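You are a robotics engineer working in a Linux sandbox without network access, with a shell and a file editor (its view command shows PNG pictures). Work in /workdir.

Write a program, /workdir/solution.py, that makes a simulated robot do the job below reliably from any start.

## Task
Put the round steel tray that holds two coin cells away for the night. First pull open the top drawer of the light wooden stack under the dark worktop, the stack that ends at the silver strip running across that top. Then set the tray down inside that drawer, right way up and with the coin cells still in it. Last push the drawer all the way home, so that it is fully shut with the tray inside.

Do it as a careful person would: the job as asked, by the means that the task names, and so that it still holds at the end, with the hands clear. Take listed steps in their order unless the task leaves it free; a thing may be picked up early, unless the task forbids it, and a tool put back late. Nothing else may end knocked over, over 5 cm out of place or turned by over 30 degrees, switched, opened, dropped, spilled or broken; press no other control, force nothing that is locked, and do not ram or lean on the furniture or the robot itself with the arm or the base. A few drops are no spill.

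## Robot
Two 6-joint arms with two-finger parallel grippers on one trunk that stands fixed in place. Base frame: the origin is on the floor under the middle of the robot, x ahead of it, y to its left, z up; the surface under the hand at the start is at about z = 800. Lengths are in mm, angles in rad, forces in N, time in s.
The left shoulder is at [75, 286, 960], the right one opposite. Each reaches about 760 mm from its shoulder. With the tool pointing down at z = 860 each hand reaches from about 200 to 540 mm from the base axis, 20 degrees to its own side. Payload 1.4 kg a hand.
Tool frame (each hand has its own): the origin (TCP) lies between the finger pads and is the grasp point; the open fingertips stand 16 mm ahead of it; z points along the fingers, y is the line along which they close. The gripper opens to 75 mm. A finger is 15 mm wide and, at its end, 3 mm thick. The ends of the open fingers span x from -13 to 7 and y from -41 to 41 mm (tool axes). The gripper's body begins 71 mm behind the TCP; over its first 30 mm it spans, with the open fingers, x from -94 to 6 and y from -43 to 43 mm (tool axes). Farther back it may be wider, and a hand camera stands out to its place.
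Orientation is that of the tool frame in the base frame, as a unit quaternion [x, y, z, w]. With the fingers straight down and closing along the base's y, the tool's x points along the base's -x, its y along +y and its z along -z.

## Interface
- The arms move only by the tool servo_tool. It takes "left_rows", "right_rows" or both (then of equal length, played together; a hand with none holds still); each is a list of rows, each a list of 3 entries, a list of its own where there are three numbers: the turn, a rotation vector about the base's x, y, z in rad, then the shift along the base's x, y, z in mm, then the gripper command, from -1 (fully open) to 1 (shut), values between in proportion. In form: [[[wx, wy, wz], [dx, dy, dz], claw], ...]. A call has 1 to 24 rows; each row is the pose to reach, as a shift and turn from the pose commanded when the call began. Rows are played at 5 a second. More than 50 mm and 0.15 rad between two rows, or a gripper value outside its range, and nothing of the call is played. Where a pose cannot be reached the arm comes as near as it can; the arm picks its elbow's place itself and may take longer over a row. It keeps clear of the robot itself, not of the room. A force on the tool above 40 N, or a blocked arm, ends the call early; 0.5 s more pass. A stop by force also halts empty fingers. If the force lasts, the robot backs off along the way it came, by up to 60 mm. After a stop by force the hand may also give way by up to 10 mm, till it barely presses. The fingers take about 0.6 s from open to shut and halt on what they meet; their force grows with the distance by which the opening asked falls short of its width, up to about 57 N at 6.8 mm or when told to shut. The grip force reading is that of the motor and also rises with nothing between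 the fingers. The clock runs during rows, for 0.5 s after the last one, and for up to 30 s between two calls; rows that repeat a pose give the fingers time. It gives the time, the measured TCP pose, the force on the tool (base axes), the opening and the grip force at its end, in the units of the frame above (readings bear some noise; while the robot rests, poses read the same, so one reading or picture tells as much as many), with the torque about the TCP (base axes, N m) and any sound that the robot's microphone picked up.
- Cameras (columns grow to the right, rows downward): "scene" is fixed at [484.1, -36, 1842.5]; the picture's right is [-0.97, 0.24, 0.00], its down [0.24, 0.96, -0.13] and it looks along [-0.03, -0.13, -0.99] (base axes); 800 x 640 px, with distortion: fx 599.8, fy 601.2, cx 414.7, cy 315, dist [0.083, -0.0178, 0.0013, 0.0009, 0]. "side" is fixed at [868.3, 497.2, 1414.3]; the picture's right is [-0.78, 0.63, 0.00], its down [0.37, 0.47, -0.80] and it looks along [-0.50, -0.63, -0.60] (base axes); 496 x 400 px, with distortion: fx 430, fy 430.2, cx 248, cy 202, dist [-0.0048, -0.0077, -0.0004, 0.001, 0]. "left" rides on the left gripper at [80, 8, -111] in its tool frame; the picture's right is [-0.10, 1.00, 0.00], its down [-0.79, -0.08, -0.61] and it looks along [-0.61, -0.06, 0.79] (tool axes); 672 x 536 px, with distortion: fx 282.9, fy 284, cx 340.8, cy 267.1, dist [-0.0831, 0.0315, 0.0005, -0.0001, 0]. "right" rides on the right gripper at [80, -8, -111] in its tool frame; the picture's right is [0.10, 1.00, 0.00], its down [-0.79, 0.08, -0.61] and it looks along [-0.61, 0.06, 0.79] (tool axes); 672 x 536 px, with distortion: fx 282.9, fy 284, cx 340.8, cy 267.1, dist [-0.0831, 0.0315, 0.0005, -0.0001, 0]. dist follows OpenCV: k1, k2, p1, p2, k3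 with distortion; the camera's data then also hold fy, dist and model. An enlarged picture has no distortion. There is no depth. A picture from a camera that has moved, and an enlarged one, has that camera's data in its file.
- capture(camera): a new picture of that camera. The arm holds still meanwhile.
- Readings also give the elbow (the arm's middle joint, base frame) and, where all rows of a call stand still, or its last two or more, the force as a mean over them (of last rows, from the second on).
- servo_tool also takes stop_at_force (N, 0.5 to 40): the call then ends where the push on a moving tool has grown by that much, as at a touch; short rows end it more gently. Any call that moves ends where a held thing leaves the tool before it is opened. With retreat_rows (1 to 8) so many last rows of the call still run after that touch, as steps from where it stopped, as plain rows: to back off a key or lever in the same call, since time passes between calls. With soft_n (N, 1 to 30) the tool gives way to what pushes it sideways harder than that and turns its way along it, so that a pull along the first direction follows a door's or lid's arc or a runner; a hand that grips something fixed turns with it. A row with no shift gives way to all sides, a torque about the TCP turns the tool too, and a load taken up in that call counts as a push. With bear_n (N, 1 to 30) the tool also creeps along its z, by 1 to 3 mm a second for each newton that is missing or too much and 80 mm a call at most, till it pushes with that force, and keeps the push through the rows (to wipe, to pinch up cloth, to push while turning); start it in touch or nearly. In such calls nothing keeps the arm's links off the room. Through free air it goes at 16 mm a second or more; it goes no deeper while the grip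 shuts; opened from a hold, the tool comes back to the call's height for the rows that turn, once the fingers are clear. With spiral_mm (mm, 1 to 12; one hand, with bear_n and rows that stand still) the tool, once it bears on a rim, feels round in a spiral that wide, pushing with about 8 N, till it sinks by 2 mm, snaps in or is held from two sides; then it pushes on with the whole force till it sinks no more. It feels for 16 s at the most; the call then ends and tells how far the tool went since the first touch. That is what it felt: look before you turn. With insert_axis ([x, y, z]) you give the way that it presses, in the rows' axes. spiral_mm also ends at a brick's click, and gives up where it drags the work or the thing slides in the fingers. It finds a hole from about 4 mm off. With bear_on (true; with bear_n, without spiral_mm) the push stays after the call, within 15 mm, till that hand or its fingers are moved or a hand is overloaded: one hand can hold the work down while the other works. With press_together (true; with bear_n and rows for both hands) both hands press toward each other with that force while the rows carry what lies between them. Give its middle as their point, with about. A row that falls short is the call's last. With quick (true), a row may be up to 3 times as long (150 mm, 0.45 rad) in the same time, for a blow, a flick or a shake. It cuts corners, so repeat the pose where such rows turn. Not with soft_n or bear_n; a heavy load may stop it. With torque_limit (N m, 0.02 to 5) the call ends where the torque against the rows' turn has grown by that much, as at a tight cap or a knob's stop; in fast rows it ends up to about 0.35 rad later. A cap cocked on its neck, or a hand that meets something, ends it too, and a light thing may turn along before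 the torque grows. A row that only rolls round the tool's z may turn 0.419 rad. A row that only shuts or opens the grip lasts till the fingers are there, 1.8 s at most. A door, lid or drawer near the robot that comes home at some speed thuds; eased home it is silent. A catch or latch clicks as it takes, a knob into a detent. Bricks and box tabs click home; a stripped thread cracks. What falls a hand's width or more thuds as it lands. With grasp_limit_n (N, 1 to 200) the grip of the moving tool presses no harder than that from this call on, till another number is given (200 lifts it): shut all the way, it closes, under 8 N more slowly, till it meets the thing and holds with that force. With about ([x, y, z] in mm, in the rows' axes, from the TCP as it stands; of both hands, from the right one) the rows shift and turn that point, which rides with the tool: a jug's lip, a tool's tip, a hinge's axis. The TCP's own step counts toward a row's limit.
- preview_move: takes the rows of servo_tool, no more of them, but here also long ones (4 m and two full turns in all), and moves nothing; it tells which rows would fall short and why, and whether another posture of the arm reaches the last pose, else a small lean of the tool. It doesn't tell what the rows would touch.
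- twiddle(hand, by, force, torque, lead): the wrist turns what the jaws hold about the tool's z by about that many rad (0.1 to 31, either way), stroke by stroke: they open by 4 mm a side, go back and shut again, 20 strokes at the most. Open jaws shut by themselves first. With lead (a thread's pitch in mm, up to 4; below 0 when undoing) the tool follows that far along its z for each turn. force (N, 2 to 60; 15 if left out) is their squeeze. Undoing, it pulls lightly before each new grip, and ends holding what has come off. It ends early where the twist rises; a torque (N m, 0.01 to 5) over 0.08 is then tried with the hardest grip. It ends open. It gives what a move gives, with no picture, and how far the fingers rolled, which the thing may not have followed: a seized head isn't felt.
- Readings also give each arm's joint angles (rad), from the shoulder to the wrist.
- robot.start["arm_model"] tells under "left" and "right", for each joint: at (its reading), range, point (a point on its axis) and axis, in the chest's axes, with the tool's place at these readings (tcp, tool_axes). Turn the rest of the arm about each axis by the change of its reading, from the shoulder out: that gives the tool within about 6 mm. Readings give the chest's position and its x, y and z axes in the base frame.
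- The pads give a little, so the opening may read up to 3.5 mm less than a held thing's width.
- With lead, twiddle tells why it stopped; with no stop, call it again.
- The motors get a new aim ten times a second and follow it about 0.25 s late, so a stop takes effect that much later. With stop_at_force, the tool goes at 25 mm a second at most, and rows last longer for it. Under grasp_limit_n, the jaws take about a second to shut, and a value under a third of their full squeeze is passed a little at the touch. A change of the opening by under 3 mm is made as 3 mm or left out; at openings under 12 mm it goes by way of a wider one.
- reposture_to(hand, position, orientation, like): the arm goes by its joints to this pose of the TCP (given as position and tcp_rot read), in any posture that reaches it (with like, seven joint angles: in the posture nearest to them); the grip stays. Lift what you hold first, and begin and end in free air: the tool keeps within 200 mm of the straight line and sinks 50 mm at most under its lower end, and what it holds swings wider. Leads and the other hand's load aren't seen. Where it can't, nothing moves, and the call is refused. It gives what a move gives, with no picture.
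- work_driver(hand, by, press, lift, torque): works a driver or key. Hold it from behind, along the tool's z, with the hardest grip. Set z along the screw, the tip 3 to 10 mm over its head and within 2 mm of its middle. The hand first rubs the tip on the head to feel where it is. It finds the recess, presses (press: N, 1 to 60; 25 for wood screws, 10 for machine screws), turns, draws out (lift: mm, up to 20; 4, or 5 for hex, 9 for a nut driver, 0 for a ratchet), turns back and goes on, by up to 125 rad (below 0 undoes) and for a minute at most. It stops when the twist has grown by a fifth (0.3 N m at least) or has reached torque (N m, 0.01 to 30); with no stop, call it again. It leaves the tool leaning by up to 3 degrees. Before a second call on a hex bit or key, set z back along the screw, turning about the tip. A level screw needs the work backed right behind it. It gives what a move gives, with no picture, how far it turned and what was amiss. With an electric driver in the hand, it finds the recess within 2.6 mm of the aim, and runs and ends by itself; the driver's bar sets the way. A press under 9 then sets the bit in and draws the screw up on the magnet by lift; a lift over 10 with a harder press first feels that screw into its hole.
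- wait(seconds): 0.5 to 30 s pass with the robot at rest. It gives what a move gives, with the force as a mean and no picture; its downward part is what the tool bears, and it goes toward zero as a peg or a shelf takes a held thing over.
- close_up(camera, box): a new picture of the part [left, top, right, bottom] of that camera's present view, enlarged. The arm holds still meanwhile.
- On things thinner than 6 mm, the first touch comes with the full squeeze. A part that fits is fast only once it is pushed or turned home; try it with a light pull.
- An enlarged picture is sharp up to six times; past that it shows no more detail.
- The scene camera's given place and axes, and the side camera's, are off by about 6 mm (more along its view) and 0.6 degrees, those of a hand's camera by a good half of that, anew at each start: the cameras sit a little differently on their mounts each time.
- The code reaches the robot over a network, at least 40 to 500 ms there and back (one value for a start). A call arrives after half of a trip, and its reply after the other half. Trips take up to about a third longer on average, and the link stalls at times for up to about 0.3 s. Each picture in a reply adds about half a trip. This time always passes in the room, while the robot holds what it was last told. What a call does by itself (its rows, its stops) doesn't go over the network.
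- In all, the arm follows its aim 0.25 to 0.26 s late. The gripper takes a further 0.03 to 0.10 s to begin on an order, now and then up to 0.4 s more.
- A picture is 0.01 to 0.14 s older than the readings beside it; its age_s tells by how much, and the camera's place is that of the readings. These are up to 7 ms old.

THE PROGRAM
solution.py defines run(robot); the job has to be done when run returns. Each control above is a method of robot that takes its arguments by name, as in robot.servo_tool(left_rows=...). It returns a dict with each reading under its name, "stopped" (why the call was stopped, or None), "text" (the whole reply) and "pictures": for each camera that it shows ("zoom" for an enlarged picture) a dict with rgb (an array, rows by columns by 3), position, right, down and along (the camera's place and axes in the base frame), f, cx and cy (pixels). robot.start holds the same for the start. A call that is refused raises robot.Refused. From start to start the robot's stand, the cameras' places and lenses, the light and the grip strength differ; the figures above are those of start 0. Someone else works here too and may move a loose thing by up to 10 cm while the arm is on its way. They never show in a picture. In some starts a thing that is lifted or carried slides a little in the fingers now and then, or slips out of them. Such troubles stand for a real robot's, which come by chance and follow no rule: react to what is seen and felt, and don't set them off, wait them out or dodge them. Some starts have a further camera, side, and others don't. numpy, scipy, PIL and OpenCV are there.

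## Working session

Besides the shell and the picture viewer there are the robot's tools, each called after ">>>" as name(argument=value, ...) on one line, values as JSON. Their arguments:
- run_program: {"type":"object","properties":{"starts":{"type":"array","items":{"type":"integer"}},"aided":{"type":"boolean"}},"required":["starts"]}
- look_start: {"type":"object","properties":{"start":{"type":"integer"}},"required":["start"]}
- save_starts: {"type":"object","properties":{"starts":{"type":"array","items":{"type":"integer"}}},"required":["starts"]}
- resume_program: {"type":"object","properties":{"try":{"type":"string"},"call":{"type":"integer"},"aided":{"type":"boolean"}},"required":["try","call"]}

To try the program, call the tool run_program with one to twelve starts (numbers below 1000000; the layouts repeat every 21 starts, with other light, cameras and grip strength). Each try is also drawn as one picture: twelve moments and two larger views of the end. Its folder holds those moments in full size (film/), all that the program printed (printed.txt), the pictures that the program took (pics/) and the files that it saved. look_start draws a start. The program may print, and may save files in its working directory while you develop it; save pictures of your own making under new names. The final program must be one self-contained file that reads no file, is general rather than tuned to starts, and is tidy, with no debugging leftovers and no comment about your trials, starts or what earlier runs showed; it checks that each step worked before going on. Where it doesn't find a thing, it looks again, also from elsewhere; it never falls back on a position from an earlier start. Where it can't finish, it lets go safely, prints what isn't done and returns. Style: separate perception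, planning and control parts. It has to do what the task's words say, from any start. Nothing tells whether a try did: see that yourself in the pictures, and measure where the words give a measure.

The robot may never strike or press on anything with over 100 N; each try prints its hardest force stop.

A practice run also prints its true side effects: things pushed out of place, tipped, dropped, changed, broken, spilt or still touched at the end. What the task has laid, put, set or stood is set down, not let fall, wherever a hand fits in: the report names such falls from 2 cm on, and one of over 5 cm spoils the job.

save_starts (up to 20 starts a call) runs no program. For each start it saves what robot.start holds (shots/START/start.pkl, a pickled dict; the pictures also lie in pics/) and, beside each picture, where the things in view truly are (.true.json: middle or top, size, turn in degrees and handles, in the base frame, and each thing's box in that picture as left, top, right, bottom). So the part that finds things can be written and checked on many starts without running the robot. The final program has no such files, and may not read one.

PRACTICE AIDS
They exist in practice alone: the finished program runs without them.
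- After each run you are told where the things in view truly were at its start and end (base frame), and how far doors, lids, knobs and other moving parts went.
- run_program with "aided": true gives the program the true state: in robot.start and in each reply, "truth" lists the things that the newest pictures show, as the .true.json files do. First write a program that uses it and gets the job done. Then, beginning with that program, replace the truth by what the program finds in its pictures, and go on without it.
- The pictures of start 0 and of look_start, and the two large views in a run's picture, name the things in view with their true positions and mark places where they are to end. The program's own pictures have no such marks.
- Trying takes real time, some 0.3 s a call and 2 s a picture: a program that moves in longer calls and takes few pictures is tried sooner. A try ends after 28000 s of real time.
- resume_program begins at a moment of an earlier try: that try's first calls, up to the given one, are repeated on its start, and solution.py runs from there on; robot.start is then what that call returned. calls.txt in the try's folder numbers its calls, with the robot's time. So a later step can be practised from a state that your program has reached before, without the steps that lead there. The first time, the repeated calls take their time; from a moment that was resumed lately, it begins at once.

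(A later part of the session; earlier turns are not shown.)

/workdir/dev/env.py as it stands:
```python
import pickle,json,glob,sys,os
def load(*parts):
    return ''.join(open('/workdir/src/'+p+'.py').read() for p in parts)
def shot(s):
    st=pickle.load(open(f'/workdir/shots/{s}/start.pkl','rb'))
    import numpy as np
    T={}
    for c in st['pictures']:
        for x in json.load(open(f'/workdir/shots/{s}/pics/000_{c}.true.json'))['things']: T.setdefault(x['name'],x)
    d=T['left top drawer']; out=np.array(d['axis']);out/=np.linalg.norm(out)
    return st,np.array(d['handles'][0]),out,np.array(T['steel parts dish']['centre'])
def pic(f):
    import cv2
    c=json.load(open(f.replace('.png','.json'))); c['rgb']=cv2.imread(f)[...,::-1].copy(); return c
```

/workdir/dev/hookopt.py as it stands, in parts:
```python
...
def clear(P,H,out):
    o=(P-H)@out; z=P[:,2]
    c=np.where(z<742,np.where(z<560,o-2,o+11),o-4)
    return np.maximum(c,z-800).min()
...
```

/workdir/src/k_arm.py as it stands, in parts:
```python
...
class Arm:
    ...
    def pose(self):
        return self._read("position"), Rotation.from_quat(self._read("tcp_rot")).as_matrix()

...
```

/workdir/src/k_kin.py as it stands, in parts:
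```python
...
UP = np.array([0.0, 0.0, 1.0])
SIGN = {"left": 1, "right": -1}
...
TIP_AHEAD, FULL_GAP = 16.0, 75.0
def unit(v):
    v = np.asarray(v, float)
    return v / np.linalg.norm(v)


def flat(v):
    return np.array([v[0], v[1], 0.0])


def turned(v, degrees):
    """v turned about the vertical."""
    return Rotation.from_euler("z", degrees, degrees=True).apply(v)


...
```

View /tmp/m.png

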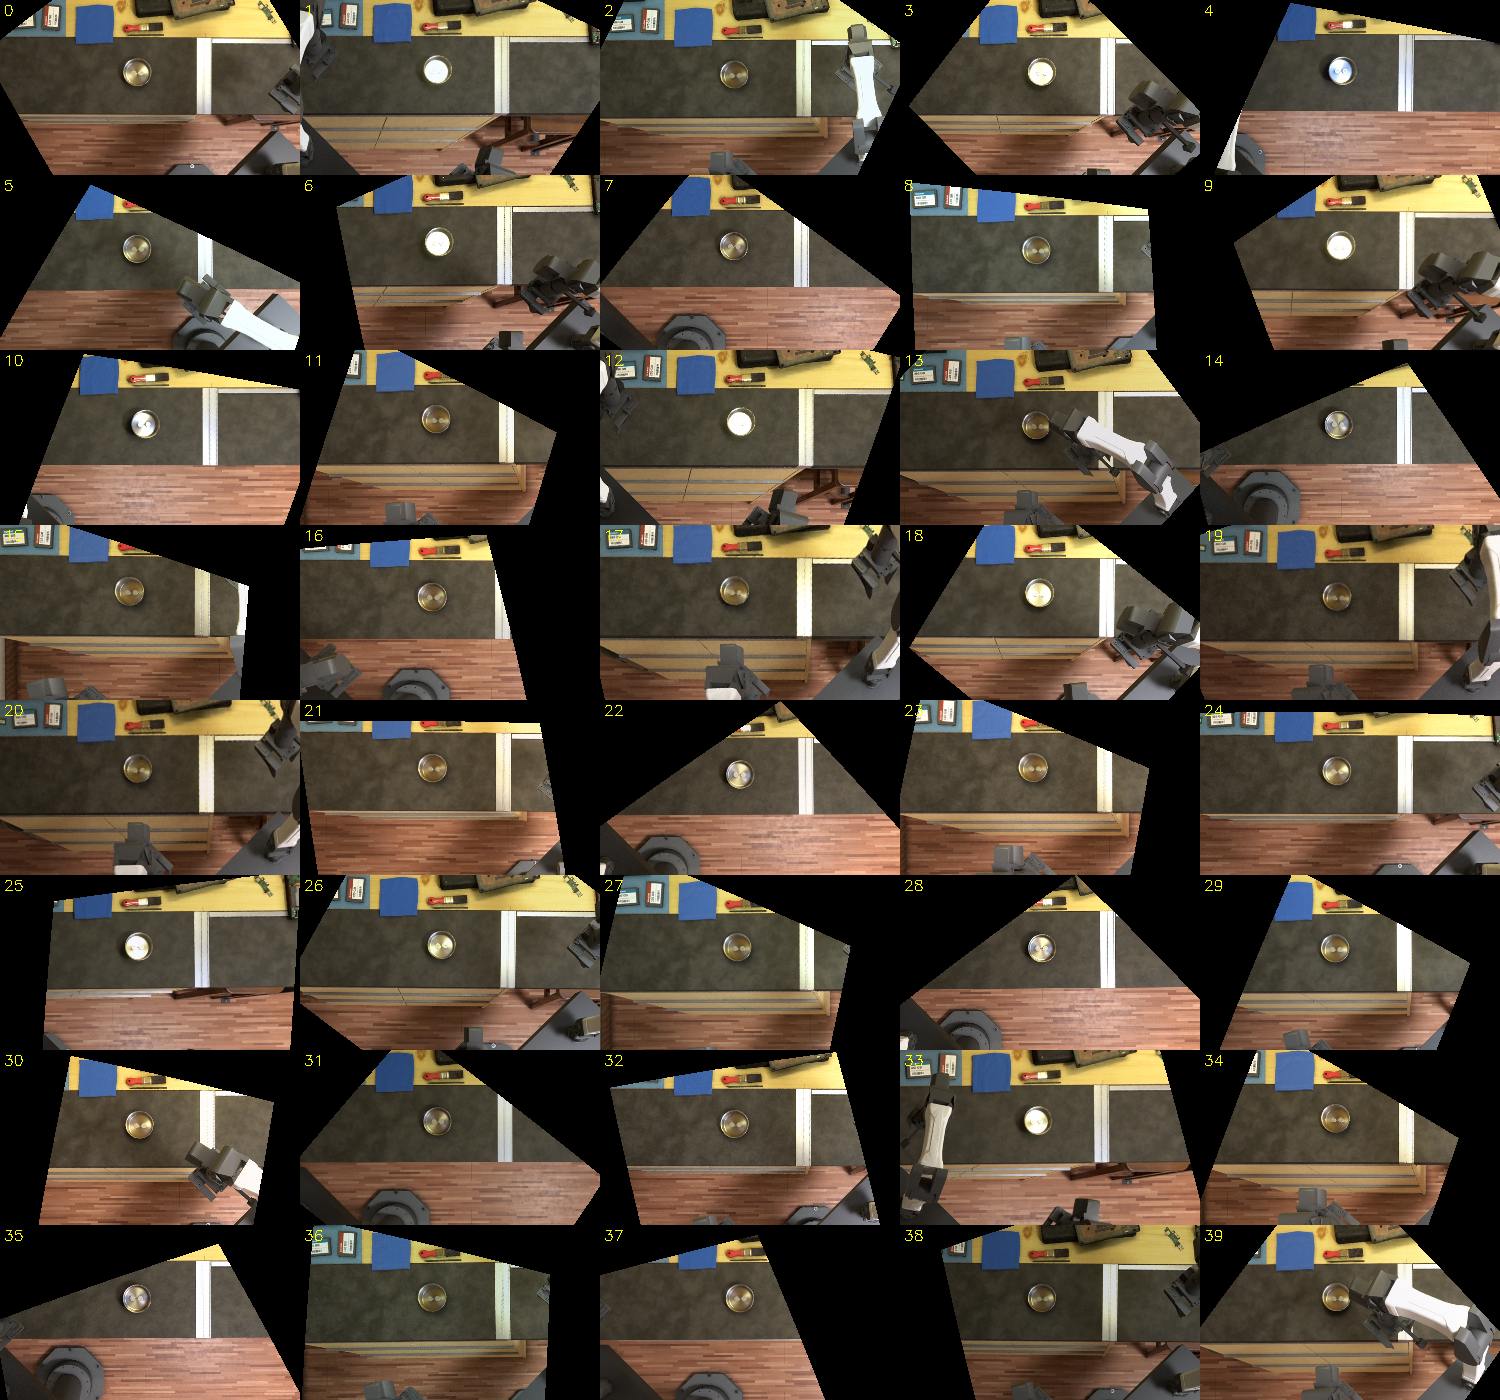

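```bash
cd /workdir/src; cat > k_const.py <<'E'


# The bench and the tray, as seen by someone who faces the bench (mm).
WORKTOP_Z, WORKTOP_UNDERSIDE_Z, WORKTOP_DEPTH = 800.0, 769.0, 300.0
STRIP_FROM_DRAWER_MIDDLE = 190.0       # to the strip's left edge
LIP_BOTTOM_Z, LIP_HEIGHT, LIP_OVERHANG = 749.0, 18.0, 14.4  # the pull along the top of the drawer's front
FRONT_HALF_WIDTH, INNER_HALF_WIDTH = 228.0, 183.0
FRONT_WALL_DEPTH, SIDE_WALL_Z, FLOOR_Z = 45.0, 712.0, 590.0  # depth: from the lip to the inside
TRAY_RADIUS, TRAY_HEIGHT, TRAY_FLARE, TRAY_WEIGHT = 54.5, 30.0, 25.0, 3.0  # flare in degrees, weight in N


E
cat > k_view.py <<'E'
# ---------------------------------------------------------------- perception

class View:
    """One picture with its camera: looks up the picture at points of the base frame."""

    def __init__(self, picture, hand_pose=None, gap=FULL_GAP):
        self.position = np.array(picture["position"], float)
        self.axes = np.array([picture["right"], picture["down"], picture["along"]], float)
        self.focal = np.array([picture["f"], picture.get("fy", picture["f"])], float)
        self.centre = np.array([picture["cx"], picture["cy"]], float)
        self.dist = np.array(picture.get("dist", np.zeros(5)), float)
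        rgb = np.asarray(picture["rgb"], np.float32)[..., :3]
        self.size = np.array(rgb.shape[1::-1])
        red, green, blue = np.log(cv2.GaussianBlur(rgb, (0, 0), 0.7) + 8).transpose(2, 0, 1)
        self.tones = np.dstack([(red + 2 * green + blue) / 4, red - green, green - blue])  # light, red, yellow
        self.clear = np.ones(rgb.shape[:2], np.uint8)
        if hand_pose is not None:
            self._hide_gripper(*hand_pose, gap)

    def _hide_gripper(self, p, R, gap):
        parts = [[(x, y, z) for x in (-94, 8) for y in (-54, 54) for z in (-52, -85)]]
        for s in (-1, 1):
            parts.append([(x, s * (gap / 2 + y), 17) for x in (-6, 8) for y in (-2, 5)] +
                         [(x, s * (gap / 2 + y), -54) for x in (-94, 8) for y in (-2, 28)])
        for corners in parts:
            pixels = self.project(p + np.array(corners, float) @ R.T)[0]
            cv2.fillConvexPoly(self.clear, cv2.convexHull(pixels.astype(np.int32)), 0)
        self.clear[int(0.78 * self.size[1]):] = 0
        self.clear = cv2.erode(self.clear, np.ones((7, 7), np.uint8))

    def project(self, points):
        """Pixels of the points, and whether they lie in the picture."""
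        c = (np.asarray(points, float) - self.position) @ self.axes.T
        x, y = np.moveaxis(c[..., :2] / np.maximum(c[..., 2:], 1.0), -1, 0)
        k1, k2, p1, p2, k3 = self.dist
        r2 = np.minimum(x * x + y * y, 4.0)
        gain = 1 + r2 * (k1 + r2 * (k2 + r2 * k3))
        pixels = np.stack([x * gain + 2 * p1 * x * y + p2 * (r2 + 2 * x * x),
                           y * gain + 2 * p2 * x * y + p1 * (r2 + 2 * y * y)], -1) * self.focal + self.centre
        return pixels, (c[..., 2] > 1) & (r2 < 4) & ((pixels > 1) & (pixels < self.size - 2)).all(-1)

    def sample(self, points):
        """Tones at a two-dimensional array of points, and which of them can be seen."""
        pixels, inside = self.project(points)
        pixels = np.clip(pixels, -10, 10000).astype(np.float32)
        tones = cv2.remap(self.tones, pixels, None, cv2.INTER_LINEAR, borderMode=cv2.BORDER_REPLICATE)
        return tones, inside & (cv2.remap(self.clear, pixels, None, cv2.INTER_NEAREST) > 0)

    def looks_dark(self, tones):
        """Dark and without much colour, as the worktop is."""
        limit = np.percentile(self.tones[::4, ::4, 0], 95) - 0.55
        return (tones[..., 0] < limit) & (tones[..., 1] < 0.22) & (np.abs(tones[..., 2] - 0.18) < 0.22)


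def grid(origin, axis_a, steps_a, axis_b, steps_b):
    return origin + np.multiply.outer(steps_a, axis_a)[:, None] + np.multiply.outer(steps_b, axis_b)[None]


class Bench:
    """Axes on the worktop's front edge: out points away from the bench, right runs along the edge."""

    def __init__(self, origin, out):
        self.origin, self.out = flat(origin), unit(flat(out))
        self.right = np.cross(UP, self.out)

    def at(self, out, right, z):
        return self.origin + out * self.out + right * self.right + z * UP

    def locate(self, p):
        return np.array([(p - self.origin) @ self.out, (p - self.origin) @ self.right, p[2]])

    def plane(self, outs, rights, z):
        return grid(self.at(0, 0, z), self.out, outs, self.right, rights)


def find_dark_band(view):
    """The dark worktop as a band of known depth in front of the robot; a rough Bench or None."""
    points = grid(WORKTOP_Z * UP, np.array([1.0, 0, 0]), np.arange(240, 1300, 8.0),
                  np.array([0, 1.0, 0]), np.arange(-900, 900, 8.0))
    tones, seen = view.sample(points)
    votes, points = np.where(view.looks_dark(tones), 1.0, -1.0)[seen], points[seen]
    cell, flank = 5.0, np.full(12, -2.0)
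    pattern = np.concatenate([flank, np.ones(int(WORKTOP_DEPTH / cell)), flank])
    best_score, best = 600, None
    for angle in np.arange(-100, 101, 1.5):
        inward = turned([1.0, 0, 0], angle)
        bins = np.clip(points @ inward / cell, 0, 299).astype(int)
        scores = np.correlate(np.bincount(bins, votes, 300)[20:220], pattern)
        if scores.max() > best_score:
            best_score = scores.max()
            best = Bench(inward * cell * (20 + len(flank) + scores.argmax()), -inward)
    return best


def find_edge(view):
    """The worktop's front edge as a Bench whose origin lies anywhere on it, or None."""
    bench = find_dark_band(view)
    if bench is None:
        return None
    rights = np.arange(-1100, 1100, 5.0)
    for reach in (45, 16):
        tones, seen = view.sample(bench.plane(np.arange(-250, -50, 5.0), rights, WORKTOP_Z))
        dark = seen & view.looks_dark(tones)
        if dark.sum() < 300:
            return None
        outs = np.arange(-reach - 10, reach + 11, 1.0)
        across, seen = view.sample(bench.plane(outs, rights, WORKTOP_Z))
        across = across - np.median(tones[dark], axis=0)
        unlike = np.clip(across[..., 0] + 2 * across[..., 1], 0.1, 0.6)
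        step = cv2.filter2D(unlike, -1, np.repeat([-0.1, 0, 0.1], [10, 1, 10])[:, None])[10:-10]
        good = seen.all(0) & (step.max(0) > 0.2)
        line = fit_line(rights[good], outs[10:-10][step.argmax(0)][good])
        if line is None:
            return None
        slope, offset = line
        bench = Bench(bench.at(offset, 0, 0), bench.out - slope * bench.right)
    # From in front, the worktop's dark face shows too, so that the line found is its lower edge.
    camera_out, _, camera_z = bench.locate(view.position)
    shift = max(camera_out, 0) * (WORKTOP_Z - WORKTOP_UNDERSIDE_Z) / (camera_z - WORKTOP_Z)
    return Bench(bench.at(-shift, 0, 0), bench.out)


def fit_line(x, y):
    """Slope and offset of the line that most points lie on, or None if there are too few."""
    if len(x) < 40:
        return None
    best = np.zeros(len(x), bool)
    for i, j in np.random.default_rng(0).integers(len(x), size=(200, 2)):
        if abs(x[i] - x[j]) > 100:
            near = np.abs(y - y[i] - (x - x[i]) * (y[j] - y[i]) / (x[j] - x[i])) < 2.5
            best = near if near.sum() > best.sum() else best
    return np.polyfit(x[best], y[best], 1) if best.sum() >= 40 else None


def find_strip(view, bench):
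    """The point where the left side of the silver strip meets the front edge, or None."""
    outs, rights = np.arange(-285, -10, 4.0), np.arange(-1100, 1100, 2.0)
    tones, seen = view.sample(bench.plane(outs, rights, WORKTOP_Z))
    dark = seen & view.looks_dark(tones)
    if not dark.any():
        return None
    relative = tones - np.median(tones[dark], axis=0)
    silver = seen & (relative[..., 0] > 0.5) & (relative[..., 1] < 0.12) & (relative[..., 2] < 0.2)
    dark_before = cv2.filter2D(dark.astype(np.float32), -1, np.full((1, 20), 1 / 20), anchor=(19, 0))
    silver_after = cv2.filter2D(silver.astype(np.float32), -1, np.full((1, 12), 1 / 12), anchor=(0, 0))
    border = (dark_before > 0.8) & (silver_after > 0.7)
    best_length, best = 130, None
    for slant in np.arange(-0.15, 0.151, 0.015):
        length = 4 * sum(np.roll(row, -int(round(slant * out / 2))).astype(int) for row, out in zip(border, outs))
        length = np.convolve(length, [0.25, 0.5, 0.25], "same") * (1 - abs(slant))
        if length.max() > best_length:
            best_length, best = length.max(), bench.at(0, rights[length.argmax()], WORKTOP_Z)
    return best


E
cat > /tmp/t.py <<'E'
import sys,time; sys.path.insert(0,'/workdir/dev')
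from env import *
exec(load('head','k_const','k_kin','k_view'))
np.set_printoptions(precision=1, suppress=True, linewidth=200)
for s in range(40):
    st,H,out,D=shot(s); T=Bench(H+3*out,out); o=[]
    for c in ('scene','side','left','right'):
        t=time.time()
        hp=(np.array(st[c+'_position']),Rotation.from_quat(st[c+'_tcp_rot']).as_matrix()) if c in SIGN else None
        v=View(st['pictures'][c],hp); b=find_edge(v)
        if b is None: o.append('%-22s'%'-'); continue
        k=find_strip(v,b)
        o.append('%5.1f %5.1f° %6s    '%(-b.locate(T.origin)[0],np.degrees(np.arctan2(b.out@T.right,b.out@T.out)),'-' if k is None else '%.0f'%(T.locate(k)[1]-190)))
    print('%2d'%s,*o,'%.2f'%(time.time()-t))
E
python /tmp/t.py
```

```text
 0  -0.7  -0.1°     -8      -8.2   0.3°      5     -                      -59.4  -5.6°      -     0.05
 1  -2.8   0.2°    -17      -7.2   1.0°      2       1.6  -0.9°      -     -                      0.02
 2  10.3   0.3°     -9      -2.5  -0.1°     -7     -                      -                      0.02
 3   1.1  -0.2°      5       0.7  -0.2°     -1     -                      -                      0.03
 4 -11.3  -0.1°      1     -13.1   0.1°      2      26.4  -3.1°      -     -21.0   3.5°      -     0.06
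 5   2.6   0.5°     -3       3.5  -0.1°     -3     -                      -                      0.03
 6 -15.7   0.3°     -6      -4.4   0.3°     11     -                      -                      0.02
 7  -7.8   0.0°    -19      16.9   1.4°      6      21.1  -0.7°      -     -                      0.02
 8  11.8   0.2°     -0      -1.5   0.3°      5     -                       -2.9  -1.3°      -     0.06
 9   1.6  -0.3°      2      -2.1  -0.1°     -3     -                      -                      0.02
10   5.0   0.0°     15      -4.5   0.0°      -     -19.3   2.9°      -      52.7  -2.7°      -     0.06
11  -5.5   0.1°      1      -3.8  -0.2°     -3     -                       18.3   0.7°      -     0.05
12   6.0   0.1°     -1      19.1   3.6°      5      45.2  -5.4°      -      -2.0 -10.7°      -     0.05
13  17.5   0.2°      -      -3.6   0.6°      -     -                      -                      0.02
14   0.5   0.5°     -7       0.3  -0.1°     -4     -32.2   1.1°      -       6.3  -0.1°      -     0.05
15 -15.7  -0.4°    -17     -10.5   0.6°     -2     -                      -32.5  -5.9°      -     0.05
16  -1.2   0.2°    -13      -3.8   1.0°    -10      -7.1   2.1°      -      -4.4   3.9°      -     0.05
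17 -11.1  -0.2°     -9       5.8   0.3°     -7     -                       20.3   3.7°      -     0.05
18 -10.6  -0.2°      3      -8.2   0.4°      3     -                      -                      0.02
19   3.9  -0.1°     -0      -4.2  -0.6°      9     -                       46.9   4.4°      -     0.06
20  -5.4   0.4°      1      -5.3   0.3°      7     -                       31.5   2.9°      -     0.05
21 -14.4  -0.2°    -12      -7.5  -0.1°      7     -                      -61.4  -5.8°      -     0.05
22   2.8   0.4°     -1     317.7 -52.7°      -       3.2  -1.0°      -     -                      0.02
23 -10.3  -0.1°     -7      -2.1  -0.2°     -5     -                      -22.2  -3.9°      -     0.05
24  -3.3  -0.0°     -4      -0.9  -0.3°     -2     -                       20.0   1.1°      -     0.05
25  -5.1   0.6°    -15      -2.7   0.0°      -      21.1  -2.8°      -     -                      0.03
26  -7.8  -0.5°      7     -12.8   0.3°     -1     -                      -                      0.02
27   3.2   0.2°      3       3.2   0.0°     -7     -                      -32.0  -3.4°      -     0.05
28  -2.7   0.5°      7       2.8   0.5°     -3      26.3  -0.4°      -     -                      0.02
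29   9.2   0.2°     -9      -7.6   0.1°     -4     -                       -5.4  -1.9°      -     0.05
30  11.6   0.0°     11       1.1  -0.1°     -0     -                      -                      0.02
31  -7.9   0.2°     -5      -1.6   0.1°      -     -20.1   3.0°      -      40.9  -3.3°      -     0.05
32   6.8  -0.0°    -11     -18.9   0.4°      -     -                       17.4   0.5°      -     0.05
33  -6.2   0.7°    -17       2.2   0.1°    -15      44.5  -5.6°      -     -                      0.02
34  -6.1  -0.3°     -1      -4.5   1.3°      8     -                       16.0   3.3°      -     0.06
35  -3.6   0.4°    -11      -4.5   0.1°      -     -25.2   1.2°      -     -                      0.03
36   3.5   0.8°    -13     -13.1   0.3°      4     -                      -                      0.02
37   2.0   0.3°      -      -6.8   0.2°     -5     -20.8   0.3°      -      -0.7   3.5°      -     0.05
38   5.1  -0.4°     14      -1.0  -0.3°     13     -                       25.4   3.8°      -     0.05
39   5.2   0.4°      -       2.2  -0.1°      8     -                      -                      0.02
```

```bash
cd /workdir/src; cat > k_tray.py <<'E'
Tray = namedtuple("Tray", "centre normal")  # of the rim


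def find_round_thing(view, bench, outs, rights, z):
    """The best match for a circle of the tray's size, level at the height z, or None."""
    cell = 2.0
    outs, rights = (np.arange(low - 90, high + 90, cell) for low, high in (outs, rights))
    points = bench.plane(outs, rights, z)
    tones, seen = view.sample(points)
    tones = cv2.GaussianBlur(tones, (0, 0), 0.7)
    seen = cv2.erode(seen.astype(np.uint8), np.ones((5, 5), np.uint8)).astype(np.float32)
    slope = (cv2.Sobel(tones, -1, 1, 0) + 1j * cv2.Sobel(tones, -1, 0, 1)) / 8
    edges = seen * (slope ** 2).sum(-1) / ((np.abs(slope) ** 2).sum(-1) + 0.04 ** 2)  # as doubled angles
    offsets = np.arange(-45, 46) * cell
    spokes = offsets[None] + 1j * offsets[:, None]

    def ring(low, high):
        inside = (np.abs(spokes) >= low) & (np.abs(spokes) <= high)
        return inside / inside.sum()

    def gather(image, kernel):
        return cv2.filter2D(image.astype(np.float32), -1, kernel.astype(np.float32))

    radial = ring(TRAY_RADIUS - 7, TRAY_RADIUS + 2) * np.exp(2j * np.angle(spokes))
    around = ring(TRAY_RADIUS + 12, TRAY_RADIUS + 26)
    score = gather(edges.real, radial.real) + gather(edges.imag, radial.imag) - 0.5 * gather(np.abs(edges), around)
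    score = (score / np.maximum(gather(seen, np.abs(radial)), 0.7))[45:-45, 45:-45]
    best = np.unravel_index(score.argmax(), score.shape)
    DBG.append(score[best])
    return Tray(points[45:-45, 45:-45][best], UP) if score[best] > 0.25 else None


def fit_rim(view, guess):
    """The tray's rim in space from its outline in a close picture, or None if it is not near the guess."""
    angles = np.linspace(0, 2 * np.pi, 180, endpoint=False)
    tray = guess
    for reach in (14, 8, 4):
        a = unit(np.cross(tray.normal, [0.0, 1.0, 0.0]))
        b = np.cross(tray.normal, a)
        spokes = np.outer(np.cos(angles), a) + np.outer(np.sin(angles), b)
        radii = TRAY_RADIUS + np.arange(reach + 4, -reach - 2, -0.4)
        tones, seen = view.sample(tray.centre + radii[None, :, None] * spokes[:, None])
        tones = (tones + np.roll(tones, 1, 0) + np.roll(tones, -1, 0)) / 3
        edge = np.linalg.norm(tones[:, 4:] - tones[:, :-4], axis=-1)
        peak = (edge[:, 1:-1] >= edge[:, :-2]) & (edge[:, 1:-1] > edge[:, 2:]) & (edge[:, 1:-1] > 0.09)
        usable = seen.all(1) & peak.any(1)
        if usable.sum() < 70:
            return None
        outline = tray.centre + radii[3:-3][peak.argmax(1), None] * spokes  # the outermost edge on each spoke
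        rays = outline[usable] - view.position

        def moved(x):
            return Tray(tray.centre + x[:3], unit(tray.normal + x[3] * a + x[4] * b))

        def misses(x):
            centre, normal = moved(x)
            hits = view.position + rays * ((centre - view.position) @ normal / (rays @ normal))[:, None]
            return np.append(np.linalg.norm(hits - centre, axis=1) - TRAY_RADIUS, 4 * (normal - guess.normal))

        fit = least_squares(misses, np.zeros(5), loss="cauchy", f_scale=reach / 8, x_scale=[1, 1, 1, 0.02, 0.02])
        tray = moved(fit.x)
    on_rim = np.abs(fit.fun[:-3]) < 1.0
    DBG.append((on_rim.sum(),seen.all(1).sum(),outline[usable]))
    return tray if on_rim.sum() > max(60, 0.5 * seen.all(1).sum()) else None


E
cat > head.py <<'E'
from collections import namedtuple

import cv2
import numpy as np
from scipy.optimize import least_squares
from scipy.spatial.transform import Rotation
E
cat > /tmp/t.py <<'E'
import sys,time; sys.path.insert(0,'/workdir/dev')
from env import *
DBG=[]
exec(load('head','k_const','k_kin','k_view','k_tray'))
np.set_printoptions(precision=1, suppress=True, linewidth=200)
for s in range(40):
    st,H,out,D=shot(s); T=Bench(H+3*out,out); o=[]; D[2]=830
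    for c in ('scene','side','left','right'):
        t=time.time()
        hp=(np.array(st[c+'_position']),Rotation.from_quat(st[c+'_tcp_rot']).as_matrix()) if c in SIGN else None
        v=View(st['pictures'][c],hp)
        k=find_round_thing(v,T,(-330,0),(-450,350),830); sc=DBG[-1]
        k2=find_round_thing(v,T,(-330,0),(50,550),830); sc2=DBG[-1]
        k2=find_round_thing(v,T,(-330,0),(-650,-150),830); sc2=max(sc2,DBG[-1])
        o.append('%-18s %.2f/%.2f  '%('-' if k is None else (k.centre-D)[:2],sc,sc2))
    print('%2d'%s,*o,'%.2f'%(time.time()-t))
E
python /tmp/t.py
```

```text
 0 [3.2 7. ]          0.63/0.22   [ 3.2 -1.5]        0.58/0.19   -                  0.18/0.18   -                  0.13/0.17   0.11
 1 [-9.8 11.7]        0.65/0.19   [2.9 1.8]          0.38/0.22   -                  0.19/0.19   -                  0.14/0.10   0.11
 2 [-6.7 14.1]        0.60/0.30   [1.8 5.6]          0.60/0.22   -                  0.15/0.15   -                  0.17/0.17   0.10
 3 [-8.1 -4.3]        0.68/0.19   [-6.7  5.6]        0.57/0.19   [-173.6  -90.6]    0.26/0.26   -                  0.17/0.17   0.10
 4 [7.1 6. ]          0.71/0.17   [10.   3.2]        0.30/0.20   -                  0.16/0.13   [ 46.7 172.9]      0.28/0.15   0.10
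 5 [-1.   8.4]        0.67/0.18   [-1.  11.2]        0.52/0.19   -                  0.17/0.17   -                  0.15/0.15   0.09
 6 [18.8 -5.7]        0.68/0.18   [-5.3 -4.3]        0.61/0.21   [-117.  -124.5]    0.27/0.27   -                  0.18/0.18   0.09
 7 [-9.8 17.3]        0.65/0.20   [ -9.8 -16.6]      0.42/0.33   -                  0.17/0.16   -                  0.08/0.08   0.11
 8 [-15.2   8.4]      0.66/0.39   [-5.3 -1.5]        0.62/0.27   -                  0.20/0.20   -                  0.18/0.19   0.10
 9 [0.4 1.3]          0.69/0.24   [4.6 5.6]          0.55/0.17   -                  0.20/0.20   -                  0.17/0.17   0.10
10 [  5.7 -12.4]      0.67/0.21   [-1.3 11.7]        0.31/0.26   -                  0.22/0.18   [-59.3  83.8]      0.28/0.27   0.11
11 [-1.  -5.7]        0.62/0.18   [3.2 4.2]          0.59/0.20   [ -91.6 -135.8]    0.27/0.27   -                  0.20/0.19   0.10
12 [-2.8 -9.5]        0.67/0.18   [-14.1 -12.4]      0.40/0.27   -                  0.14/0.14   -                  0.20/0.17   0.10
13 [-15.2  14.1]      0.55/0.37   [0.4 4.2]          0.33/0.15   -                  0.19/0.19   -                  0.13/0.13   0.11
14 [-7.   0.4]        0.65/0.16   [-4.2  3.2]        0.31/0.17   -                  0.19/0.19   -                  0.22/0.22   0.10
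15 [20.2 -1.5]        0.56/0.16   [8.9 4.2]          0.53/0.27   -                  0.16/0.14   -                  0.15/0.16   0.10
16 [-11.2  13.1]      0.59/0.24   [-9.8  8.9]        0.43/0.21   -                  0.21/0.21   -                  0.23/0.23   0.11
17 [10.3 -0.1]        0.50/0.20   [-3.9 14.1]        0.54/0.19   -                  0.24/0.24   -                  0.18/0.18   0.11
18 [ 8.9 -7.1]        0.65/0.23   [ 4.6 -2.9]        0.64/0.20   -                  0.19/0.19   -                  0.16/0.16   0.08
19 [-9.5 -0.1]        0.52/0.21   [-1.  -0.1]        0.55/0.21   [ -12.4 -234.8]    0.26/0.26   -                  0.19/0.20   0.11
20 [-5.3 -4.3]        0.51/0.22   [ 3.2 -1.5]        0.65/0.20   -                  0.22/0.22   -                  0.20/0.19   0.10
21 [15.9 -2.9]        0.61/0.20   [-1.  -2.9]        0.54/0.20   -                  0.21/0.21   -                  0.24/0.13   0.11
22 [-1.3 -2.5]        0.66/0.16   [-1.3 -2.5]        0.33/0.16   -                  0.18/0.18   -                  0.20/0.12   0.10
23 [10.3 -2.9]        0.55/0.18   [8.9 4.2]          0.64/0.23   -                  0.22/0.22   -                  0.16/0.16   0.11
24 [6.  4.2]          0.58/0.19   [-3.9  2.8]        0.65/0.28   -                  0.25/0.25   -                  0.16/0.16   0.10
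25 [-7.   8.9]        0.71/0.31   [0.1 1.8]          0.50/0.29   -                  0.20/0.15   [ 45.3 174.3]      0.29/0.15   0.11
26 [-1.  -8.6]        0.67/0.20   [ 8.9 -1.5]        0.49/0.19   -                  0.22/0.22   -                  0.17/0.17   0.10
27 [-13.8  -1.5]      0.66/0.33   [-3.9  8.4]        0.64/0.24   [-109.9 -117.5]    0.29/0.29   -                  0.15/0.19   0.10
28 [ 7.1 -5.3]        0.66/0.17   [-2.8 -3.9]        0.55/0.24   -                  0.23/0.23   -                  0.17/0.10   0.10
29 [-5.3 12.7]        0.63/0.17   [11.7  1.3]        0.64/0.21   -                  0.15/0.15   -                  0.16/0.21   0.08
30 [-15.2   5.6]      0.64/0.22   [1.8 2.8]          0.66/0.23   -                  0.17/0.17   -                  0.16/0.16   0.10
31 [-1.3  6. ]        0.66/0.21   [-2.8  4.6]        0.31/0.25   -                  0.17/0.16   [-144.2  239.4]    0.26/0.26   0.10
32 [-1.  14.1]        0.65/0.26   [  3.2 -18.5]      0.38/0.17   -                  0.20/0.20   -                  0.17/0.20   0.10
33 [-8.4 15.9]        0.65/0.19   [-12.7   3.2]      0.33/0.22   -                  0.13/0.15   -                  0.18/0.18   0.11
34 [ 1.8 -5.7]        0.57/0.18   [-3.9 -0.1]        0.57/0.29   -                  0.21/0.21   -                  0.17/0.17   0.10
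35 [-9.8  8.9]        0.63/0.19   [-8.4 18.8]        0.33/0.25   -                  0.19/0.19   -                  0.22/0.22   0.10
36 [ 1.8 11.2]        0.60/0.29   [ 4.6 -8.6]        0.65/0.21   -                  0.14/0.14   -                  0.14/0.19   0.11
37 [ 1.5 -8.1]        0.67/0.26   [-2.8  1.8]        0.36/0.20   -                  0.14/0.16   [-154.1  345.4]    0.25/0.25   0.12
38 [-16.6  -4.3]      0.61/0.20   [-5.3 -1.5]        0.56/0.20   -                  0.14/0.14   -                  0.17/0.17   0.11
39 [-8.1  9.8]        0.55/0.29   [-8.1  1.3]        0.60/0.21   -                  0.20/0.20   -                  0.15/0.15   0.11
```

```bash
cd /workdir; cat >> dev/env.py <<'E'
def hand_pose_of(picture,side,st=[None]):
    import numpy as np
    from scipy.spatial.transform import Rotation
    if st[0] is None: st[0]=shot(0)[0]
    s=st[0]; c=s['pictures'][side]; R=Rotation.from_quat(s[side+'_tcp_rot']).as_matrix()
    A0=np.array([c['right'],c['down'],c['along']]).T; A=np.array([picture['right'],picture['down'],picture['along']]).T
    Rn=A@A0.T@R
    return np.array(picture['position'])-Rn@(R.T@(np.array(c['position'])-s[side+'_position'])),Rn
E
cat > /tmp/t.py <<'E'
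import sys,time,re; sys.path.insert(0,'/workdir/dev')
from env import *
DBG=[]
exec(load('head','k_const','k_kin','k_view','k_tray'))
np.set_printoptions(precision=1, suppress=True, linewidth=200)
tiles=[]
for s,side in ((0,'right'),(1,'left'),(2,'right')):
    st,H,out,D=shot(s); T=Bench(H+3*out,out); D[2]=830
    lines=[l for l in open(f'/workdir/runs/015_start{s}/printed.txt') if ' aim ' in l]
    for i,(f,l) in enumerate(zip(sorted(glob.glob(f'/workdir/runs/015_start{s}/pics/*_{side}.png'))[1:],lines)):
        p=pic(f); hp=hand_pose_of(p,side); gap=float(re.search(r'gap (\S+)',l).group(1))
        D=np.array(eval(re.search(r'\[\((\[.*?\]), (\d+)',l).group(1)))+[0,0,15]; tilt=re.search(r'\[\((\[.*?\]), (\d+)',l).group(2)
        v=View(p,hp,gap); o,r,_=T.locate(D); t=time.time()
        k=find_round_thing(v,T,(o-120,o+120),(r-120,r+120),D[2]); sc=DBG[-1]
        g=fit_rim(v,k) if k else None
        print(s,l[:9],'%.2f'%sc,None if k is None else k.centre-D,'fit',None if g is None else (g.centre-D,np.degrees(g.normal[:2]),'tool',(g.centre-hp[0])@hp[1],np.degrees(g.normal@hp[1])[:2]),DBG[-1][:2] if k else '',tilt,'%.2f'%(time.time()-t))
        if i in (0,2,7,13) and g:
            im=np.ascontiguousarray(p['rgb'][...,::-1]); im[v.clear==0]//=2
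            c=v.project(g.centre)[0].astype(int); x0,y0=max(0,c[0]-130),max(0,c[1]-130)
            im=cv2.resize(im[y0:y0+260,x0:x0+260],None,fx=2,fy=2,interpolation=cv2.INTER_CUBIC)
            for u in v.project(DBG[-1][2])[0]: cv2.circle(im,tuple(((u-[x0,y0]+.5)*2).astype(int).tolist()),1,(0,255,0),-1)
            tiles.append(im)
cv2.imwrite('/tmp/m.png',np.vstack([np.hstack(tiles[i:i+4]) for i in range(0,len(tiles)-3,4)]))
E
python /tmp/t.py | sed 's/array//g;s/np.int64//g'
```

```text
0 hover 130 0.54 [2.8 0.  0. ] fit (([ 1.5, -0.4,  7.6]), ([-2.5, -2.8]), 'tool', ([ -1.1, -53.5, 144.4]), ([  2. , -18.7])) ((127), (166)) 0 0.03
0 hover 80  0.52 [ 1.4 -1.4  0. ] fit (([ 0.8, -2.3,  6.6]), ([-2.2, -2.9]), 'tool', ([  0.5, -51.7,  95.6]), ([  2.3, -18.8])) ((115), (155)) 0 0.03
0 hover 40  0.44 [ 1.4 -4.2  0. ] fit (([-5. , -6.2, 11.5]), ([-1.9, -0.6]), 'tool', ([  1.9, -52.6,  40.2]), ([  0.2, -19. ])) ((90), (144)) 0 0.04
0 down 20 t 0.48 [ 0.  -2.8  0. ] fit (([-6.2, -6. , 11.1]), ([-1.6, -0.2]), 'tool', ([  1.3, -49.1,  27.2]), ([ -0.2, -19.6])) ((87), (145)) 0 0.03
0 down 10 t 0.42 [ 0.  -2.8  0. ] fit None ((62), (128)) 0 0.03
0 down 5 t  0.38 [ 0.  -2.8  0. ] fit (([-13.3, -10.9,  14.5]), ([-3. , -0.3]), 'tool', ([  5.2, -43.1,   6.3]), ([ -0.3, -18.3])) ((83), (143)) 0 0.04
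0 down 0 t  0.36 [ 0.  -2.8  0. ] fit (([-12. , -12.1,  14.7]), ([-1.1, -1.2]), 'tool', ([  6.1, -43.6,   1.8]), ([  0.9, -20.1])) ((88), (141)) 0 0.03
0 down -5 t 0.35 [-1.4 -4.2  0. ] fit (([-10.2, -11.8,  14. ]), ([-0.4, -1.4]), 'tool', ([  6.2, -44.3,   0.3]), ([  1.2, -21. ])) ((76), (135)) 0 0.04
0 down -10  0.36 [ 0.  -2.8  0. ] fit (([-10.2, -10.8,  12.5]), ([-1.8, -1.7]), 'tool', ([  5.3, -44.1,   0.9]), ([  1.3, -19.6])) ((74), (118)) 0 0.04
0 down -15  0.34 [-1.4 -4.2  0. ] fit (([-6.1, -9.5,  9.5]), ([-1.4, -3. ]), 'tool', ([  4.4, -46.9,   4.9]), ([  2.6, -19.9])) ((81), (120)) 0 0.03
0 down -20  0.37 [-1.4 -4.2  0. ] fit (([-11.5, -11.8,  11.7]), ([-2.7, -2.2]), 'tool', ([  6.2, -42.9,   0.8]), ([  1.8, -18.9])) ((77), (124)) 0 0.04
0 G t 26.0  0.41 [ 0.  -2.8  0. ] fit (([-11. , -10.7,  14.7]), ([-1.3, -1.4]), 'tool', ([  5.5, -41.9,   4.7]), ([  1.2, -20.1])) ((70), (101)) 0 0.03
0 closed t  0.42 [11.3  5.7  0. ] fit (([ 0.5, -5.1,  6. ]), ([-0.4, -2.1]), 'tool', ([ -3.5, -48. ,  19.4]), ([  2.1, -21.7])) ((80), (123)) 4 0.03
0 lift t 29 0.46 [8.5 2.8 0. ] fit (([ 2.3, -5.8,  7. ]), ([ 4.7, -1.2]), 'tool', ([ -2.8, -47.6,  19.3]), ([  2. , -22.9])) ((84), (119)) 7 0.03
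0 lift t 31 0.43 [8.5 2.8 0. ] fit (([-0.4, -2.3,  8.9]), ([2.9, 1.5]), 'tool', ([ -5.8, -44.6,  17.1]), ([ -1.1, -21.2])) ((91), (117)) 7 0.03
0 back t 34 0.49 [2.8 2.8 0. ] fit (([-3.7, -1.3,  7.3]), ([4.7, 2.2]), 'tool', ([ -6. , -44.9,  16.9]), ([ -1.5, -21.7])) ((77), (119)) 8 0.04
0 down 20 t 0.50 [4.2 4.2 0. ] fit (([-0.8, -1.1,  5.6]), ([3.2, 0. ]), 'tool', ([ -5.1, -46.4,  18.6]), ([  0.5, -20.8])) ((87), (121)) 7 0.03
0 down 10 t 0.49 [4.2 4.2 0. ] fit (([ 0.5, -5.1,  5.6]), ([ 3.6, -2.4]), 'tool', ([ -1.9, -48.1,  19.4]), ([  2.9, -22.4])) ((78), (122)) 6 0.03
0 down 5 t  0.50 [4.2 4.2 0. ] fit (([-0.7, -2.7,  4.9]), ([ 1.9, -1.2]), 'tool', ([ -4.1, -47.3,  19.4]), ([  1.5, -21.1])) ((86), (118)) 5 0.03
0 down 0 t  0.50 [5.7 2.8 0. ] fit (([ 1.6, -4.4,  3.3]), ([ 2.4, -3.1]), 'tool', ([ -2.8, -48.4,  20.8]), ([  3.4, -21.4])) ((85), (122)) 5 0.03
0 down -5 t 0.47 [7.1 4.2 0. ] fit (([-1.2, -2.7,  5.3]), ([ 0.4, -0.7]), 'tool', ([ -4.8, -46.5,  18.4]), ([  0.7, -20.6])) ((85), (121)) 5 0.03
0 down -10  0.46 [5.7 2.8 0. ] fit (([ 0.3, -5. ,  3.8]), ([ 0.5, -2.1]), 'tool', ([ -3.6, -47.7,  19.5]), ([  2.1, -21. ])) ((82), (122)) 4 0.03
0 down -15  0.45 [7.1 4.2 0. ] fit (([ 0.4, -5.4,  3.5]), ([ 0.7, -3.4]), 'tool', ([ -2.3, -48.5,  20.3]), ([  3.4, -21.4])) ((81), (122)) 4 0.03
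0 open t 45 0.45 [-1.4 -1.4  0. ] fit (([-4.3, -6.4,  7. ]), ([-1.7, -4.2]), 'tool', ([ -0.2, -42.1,   6.8]), ([  3.9, -19.9])) ((71), (109)) 0 0.03
0 away t 47 0.45 [ 2.8 -0.   0. ] fit None ((70), (147)) 0 0.03
1 hover 130 0.69 [ 0.  -8.5  0. ] fit (([-0.5, -9.3,  1.7]), ([-1.6,  1.6]), 'tool', ([-11. ,  53.2, 152.7]), ([ 0.9, 20.1])) ((125), (164)) 0 0.03
1 hover 80  0.64 [-1.4 -4.2  0. ] fit None ((66), (159)) 0 0.04
1 hover 40  0.61 [-1.4 -4.2  0. ] fit (([-40.3,  17.7,  34. ]), ([ -8.8, -10.5]), 'tool', ([ 7.7, 25.9, 15.1]), ([-12.2,  14.8])) ((77), (137)) 0 0.04
1 down 20 t 0.61 [-2.8 -2.8  0. ] fit (([-26.8,  11.9,  17. ]), ([-9.6, -3.5]), 'tool', ([ 5.1, 32.6, 17.2]), ([-5.5, 13.1])) ((80), (142)) 0 0.03
1 down 10 t 0.61 [-2.8 -2.8  0. ] fit (([-25.7,  12.8,  15.7]), ([-9.4, -2.7]), 'tool', ([ 5.4, 32. ,  9.7]), ([-4.7, 13.2])) ((75), (135)) 0 0.04
1 down 5 t  0.62 [-2.8 -2.8  0. ] fit (([-45.4,  22. ,  35.4]), ([ -4.6, -11.9]), 'tool', ([ 10.7,  20.4, -22.2]), ([-12.7,  18.9])) ((66), (92)) 0 0.04Traceback (most recent call last):
  File "/tmp/t.py", line 16, in <module>
    print(s,l[:9],'%.2f'%sc,None if k is None else k.centre-D,'fit',None if g is None else (g.centre-D,np.degrees(g.normal[:2]),'tool',(g.centre-hp[0])@hp[1],np.degrees(g.normal@hp[1])[:2]),DBG[-1][:2] if k else '',tilt,'%.2f'%(time.time()-t))
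                                                                                                                                                                                              ~~~~~~~^^^^
IndexError: invalid index to scalar variable.
```

View /tmp/m.png

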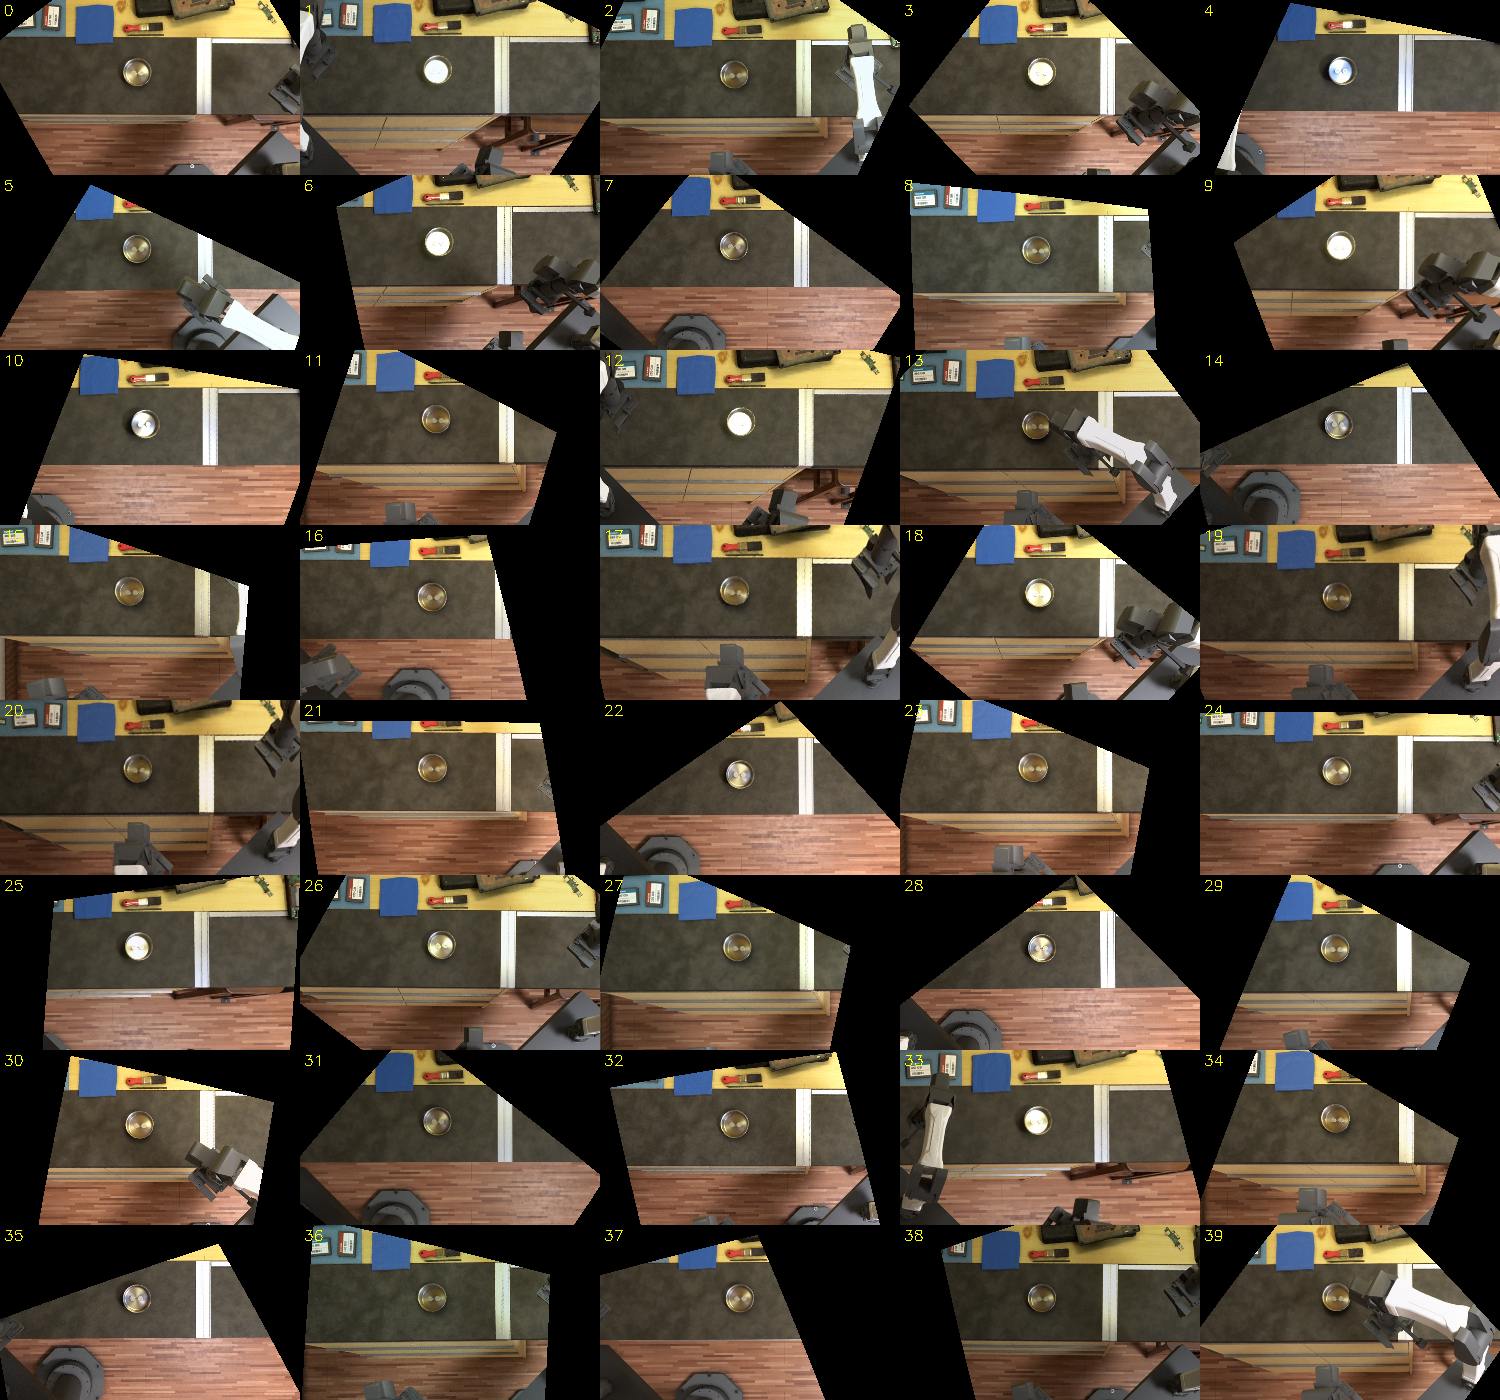

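```bash
cd /workdir; cat > /tmp/t2.py <<'E'
import sys,time,re; sys.path.insert(0,'/workdir/dev')
from env import *
tiles=[]
import cv2,numpy as np
for s,side in ((0,'right'),(1,'left'),(2,'right')):
    fs=sorted(glob.glob(f'/workdir/runs/015_start{s}/pics/*_{side}.png'))[1:]
    for i in (1,2,13):
        im=cv2.imread(fs[i]); x0=130 if side=='right' else 290
        tiles.append(cv2.resize(im[70:330,x0:x0+260],None,fx=2.3,fy=2.3,interpolation=cv2.INTER_CUBIC))
cv2.imwrite('/tmp/m2.png',np.vstack([np.hstack(tiles[i:i+3]) for i in range(0,9,3)]))
E
python /tmp/t2.py
```

```text
(no output)
```

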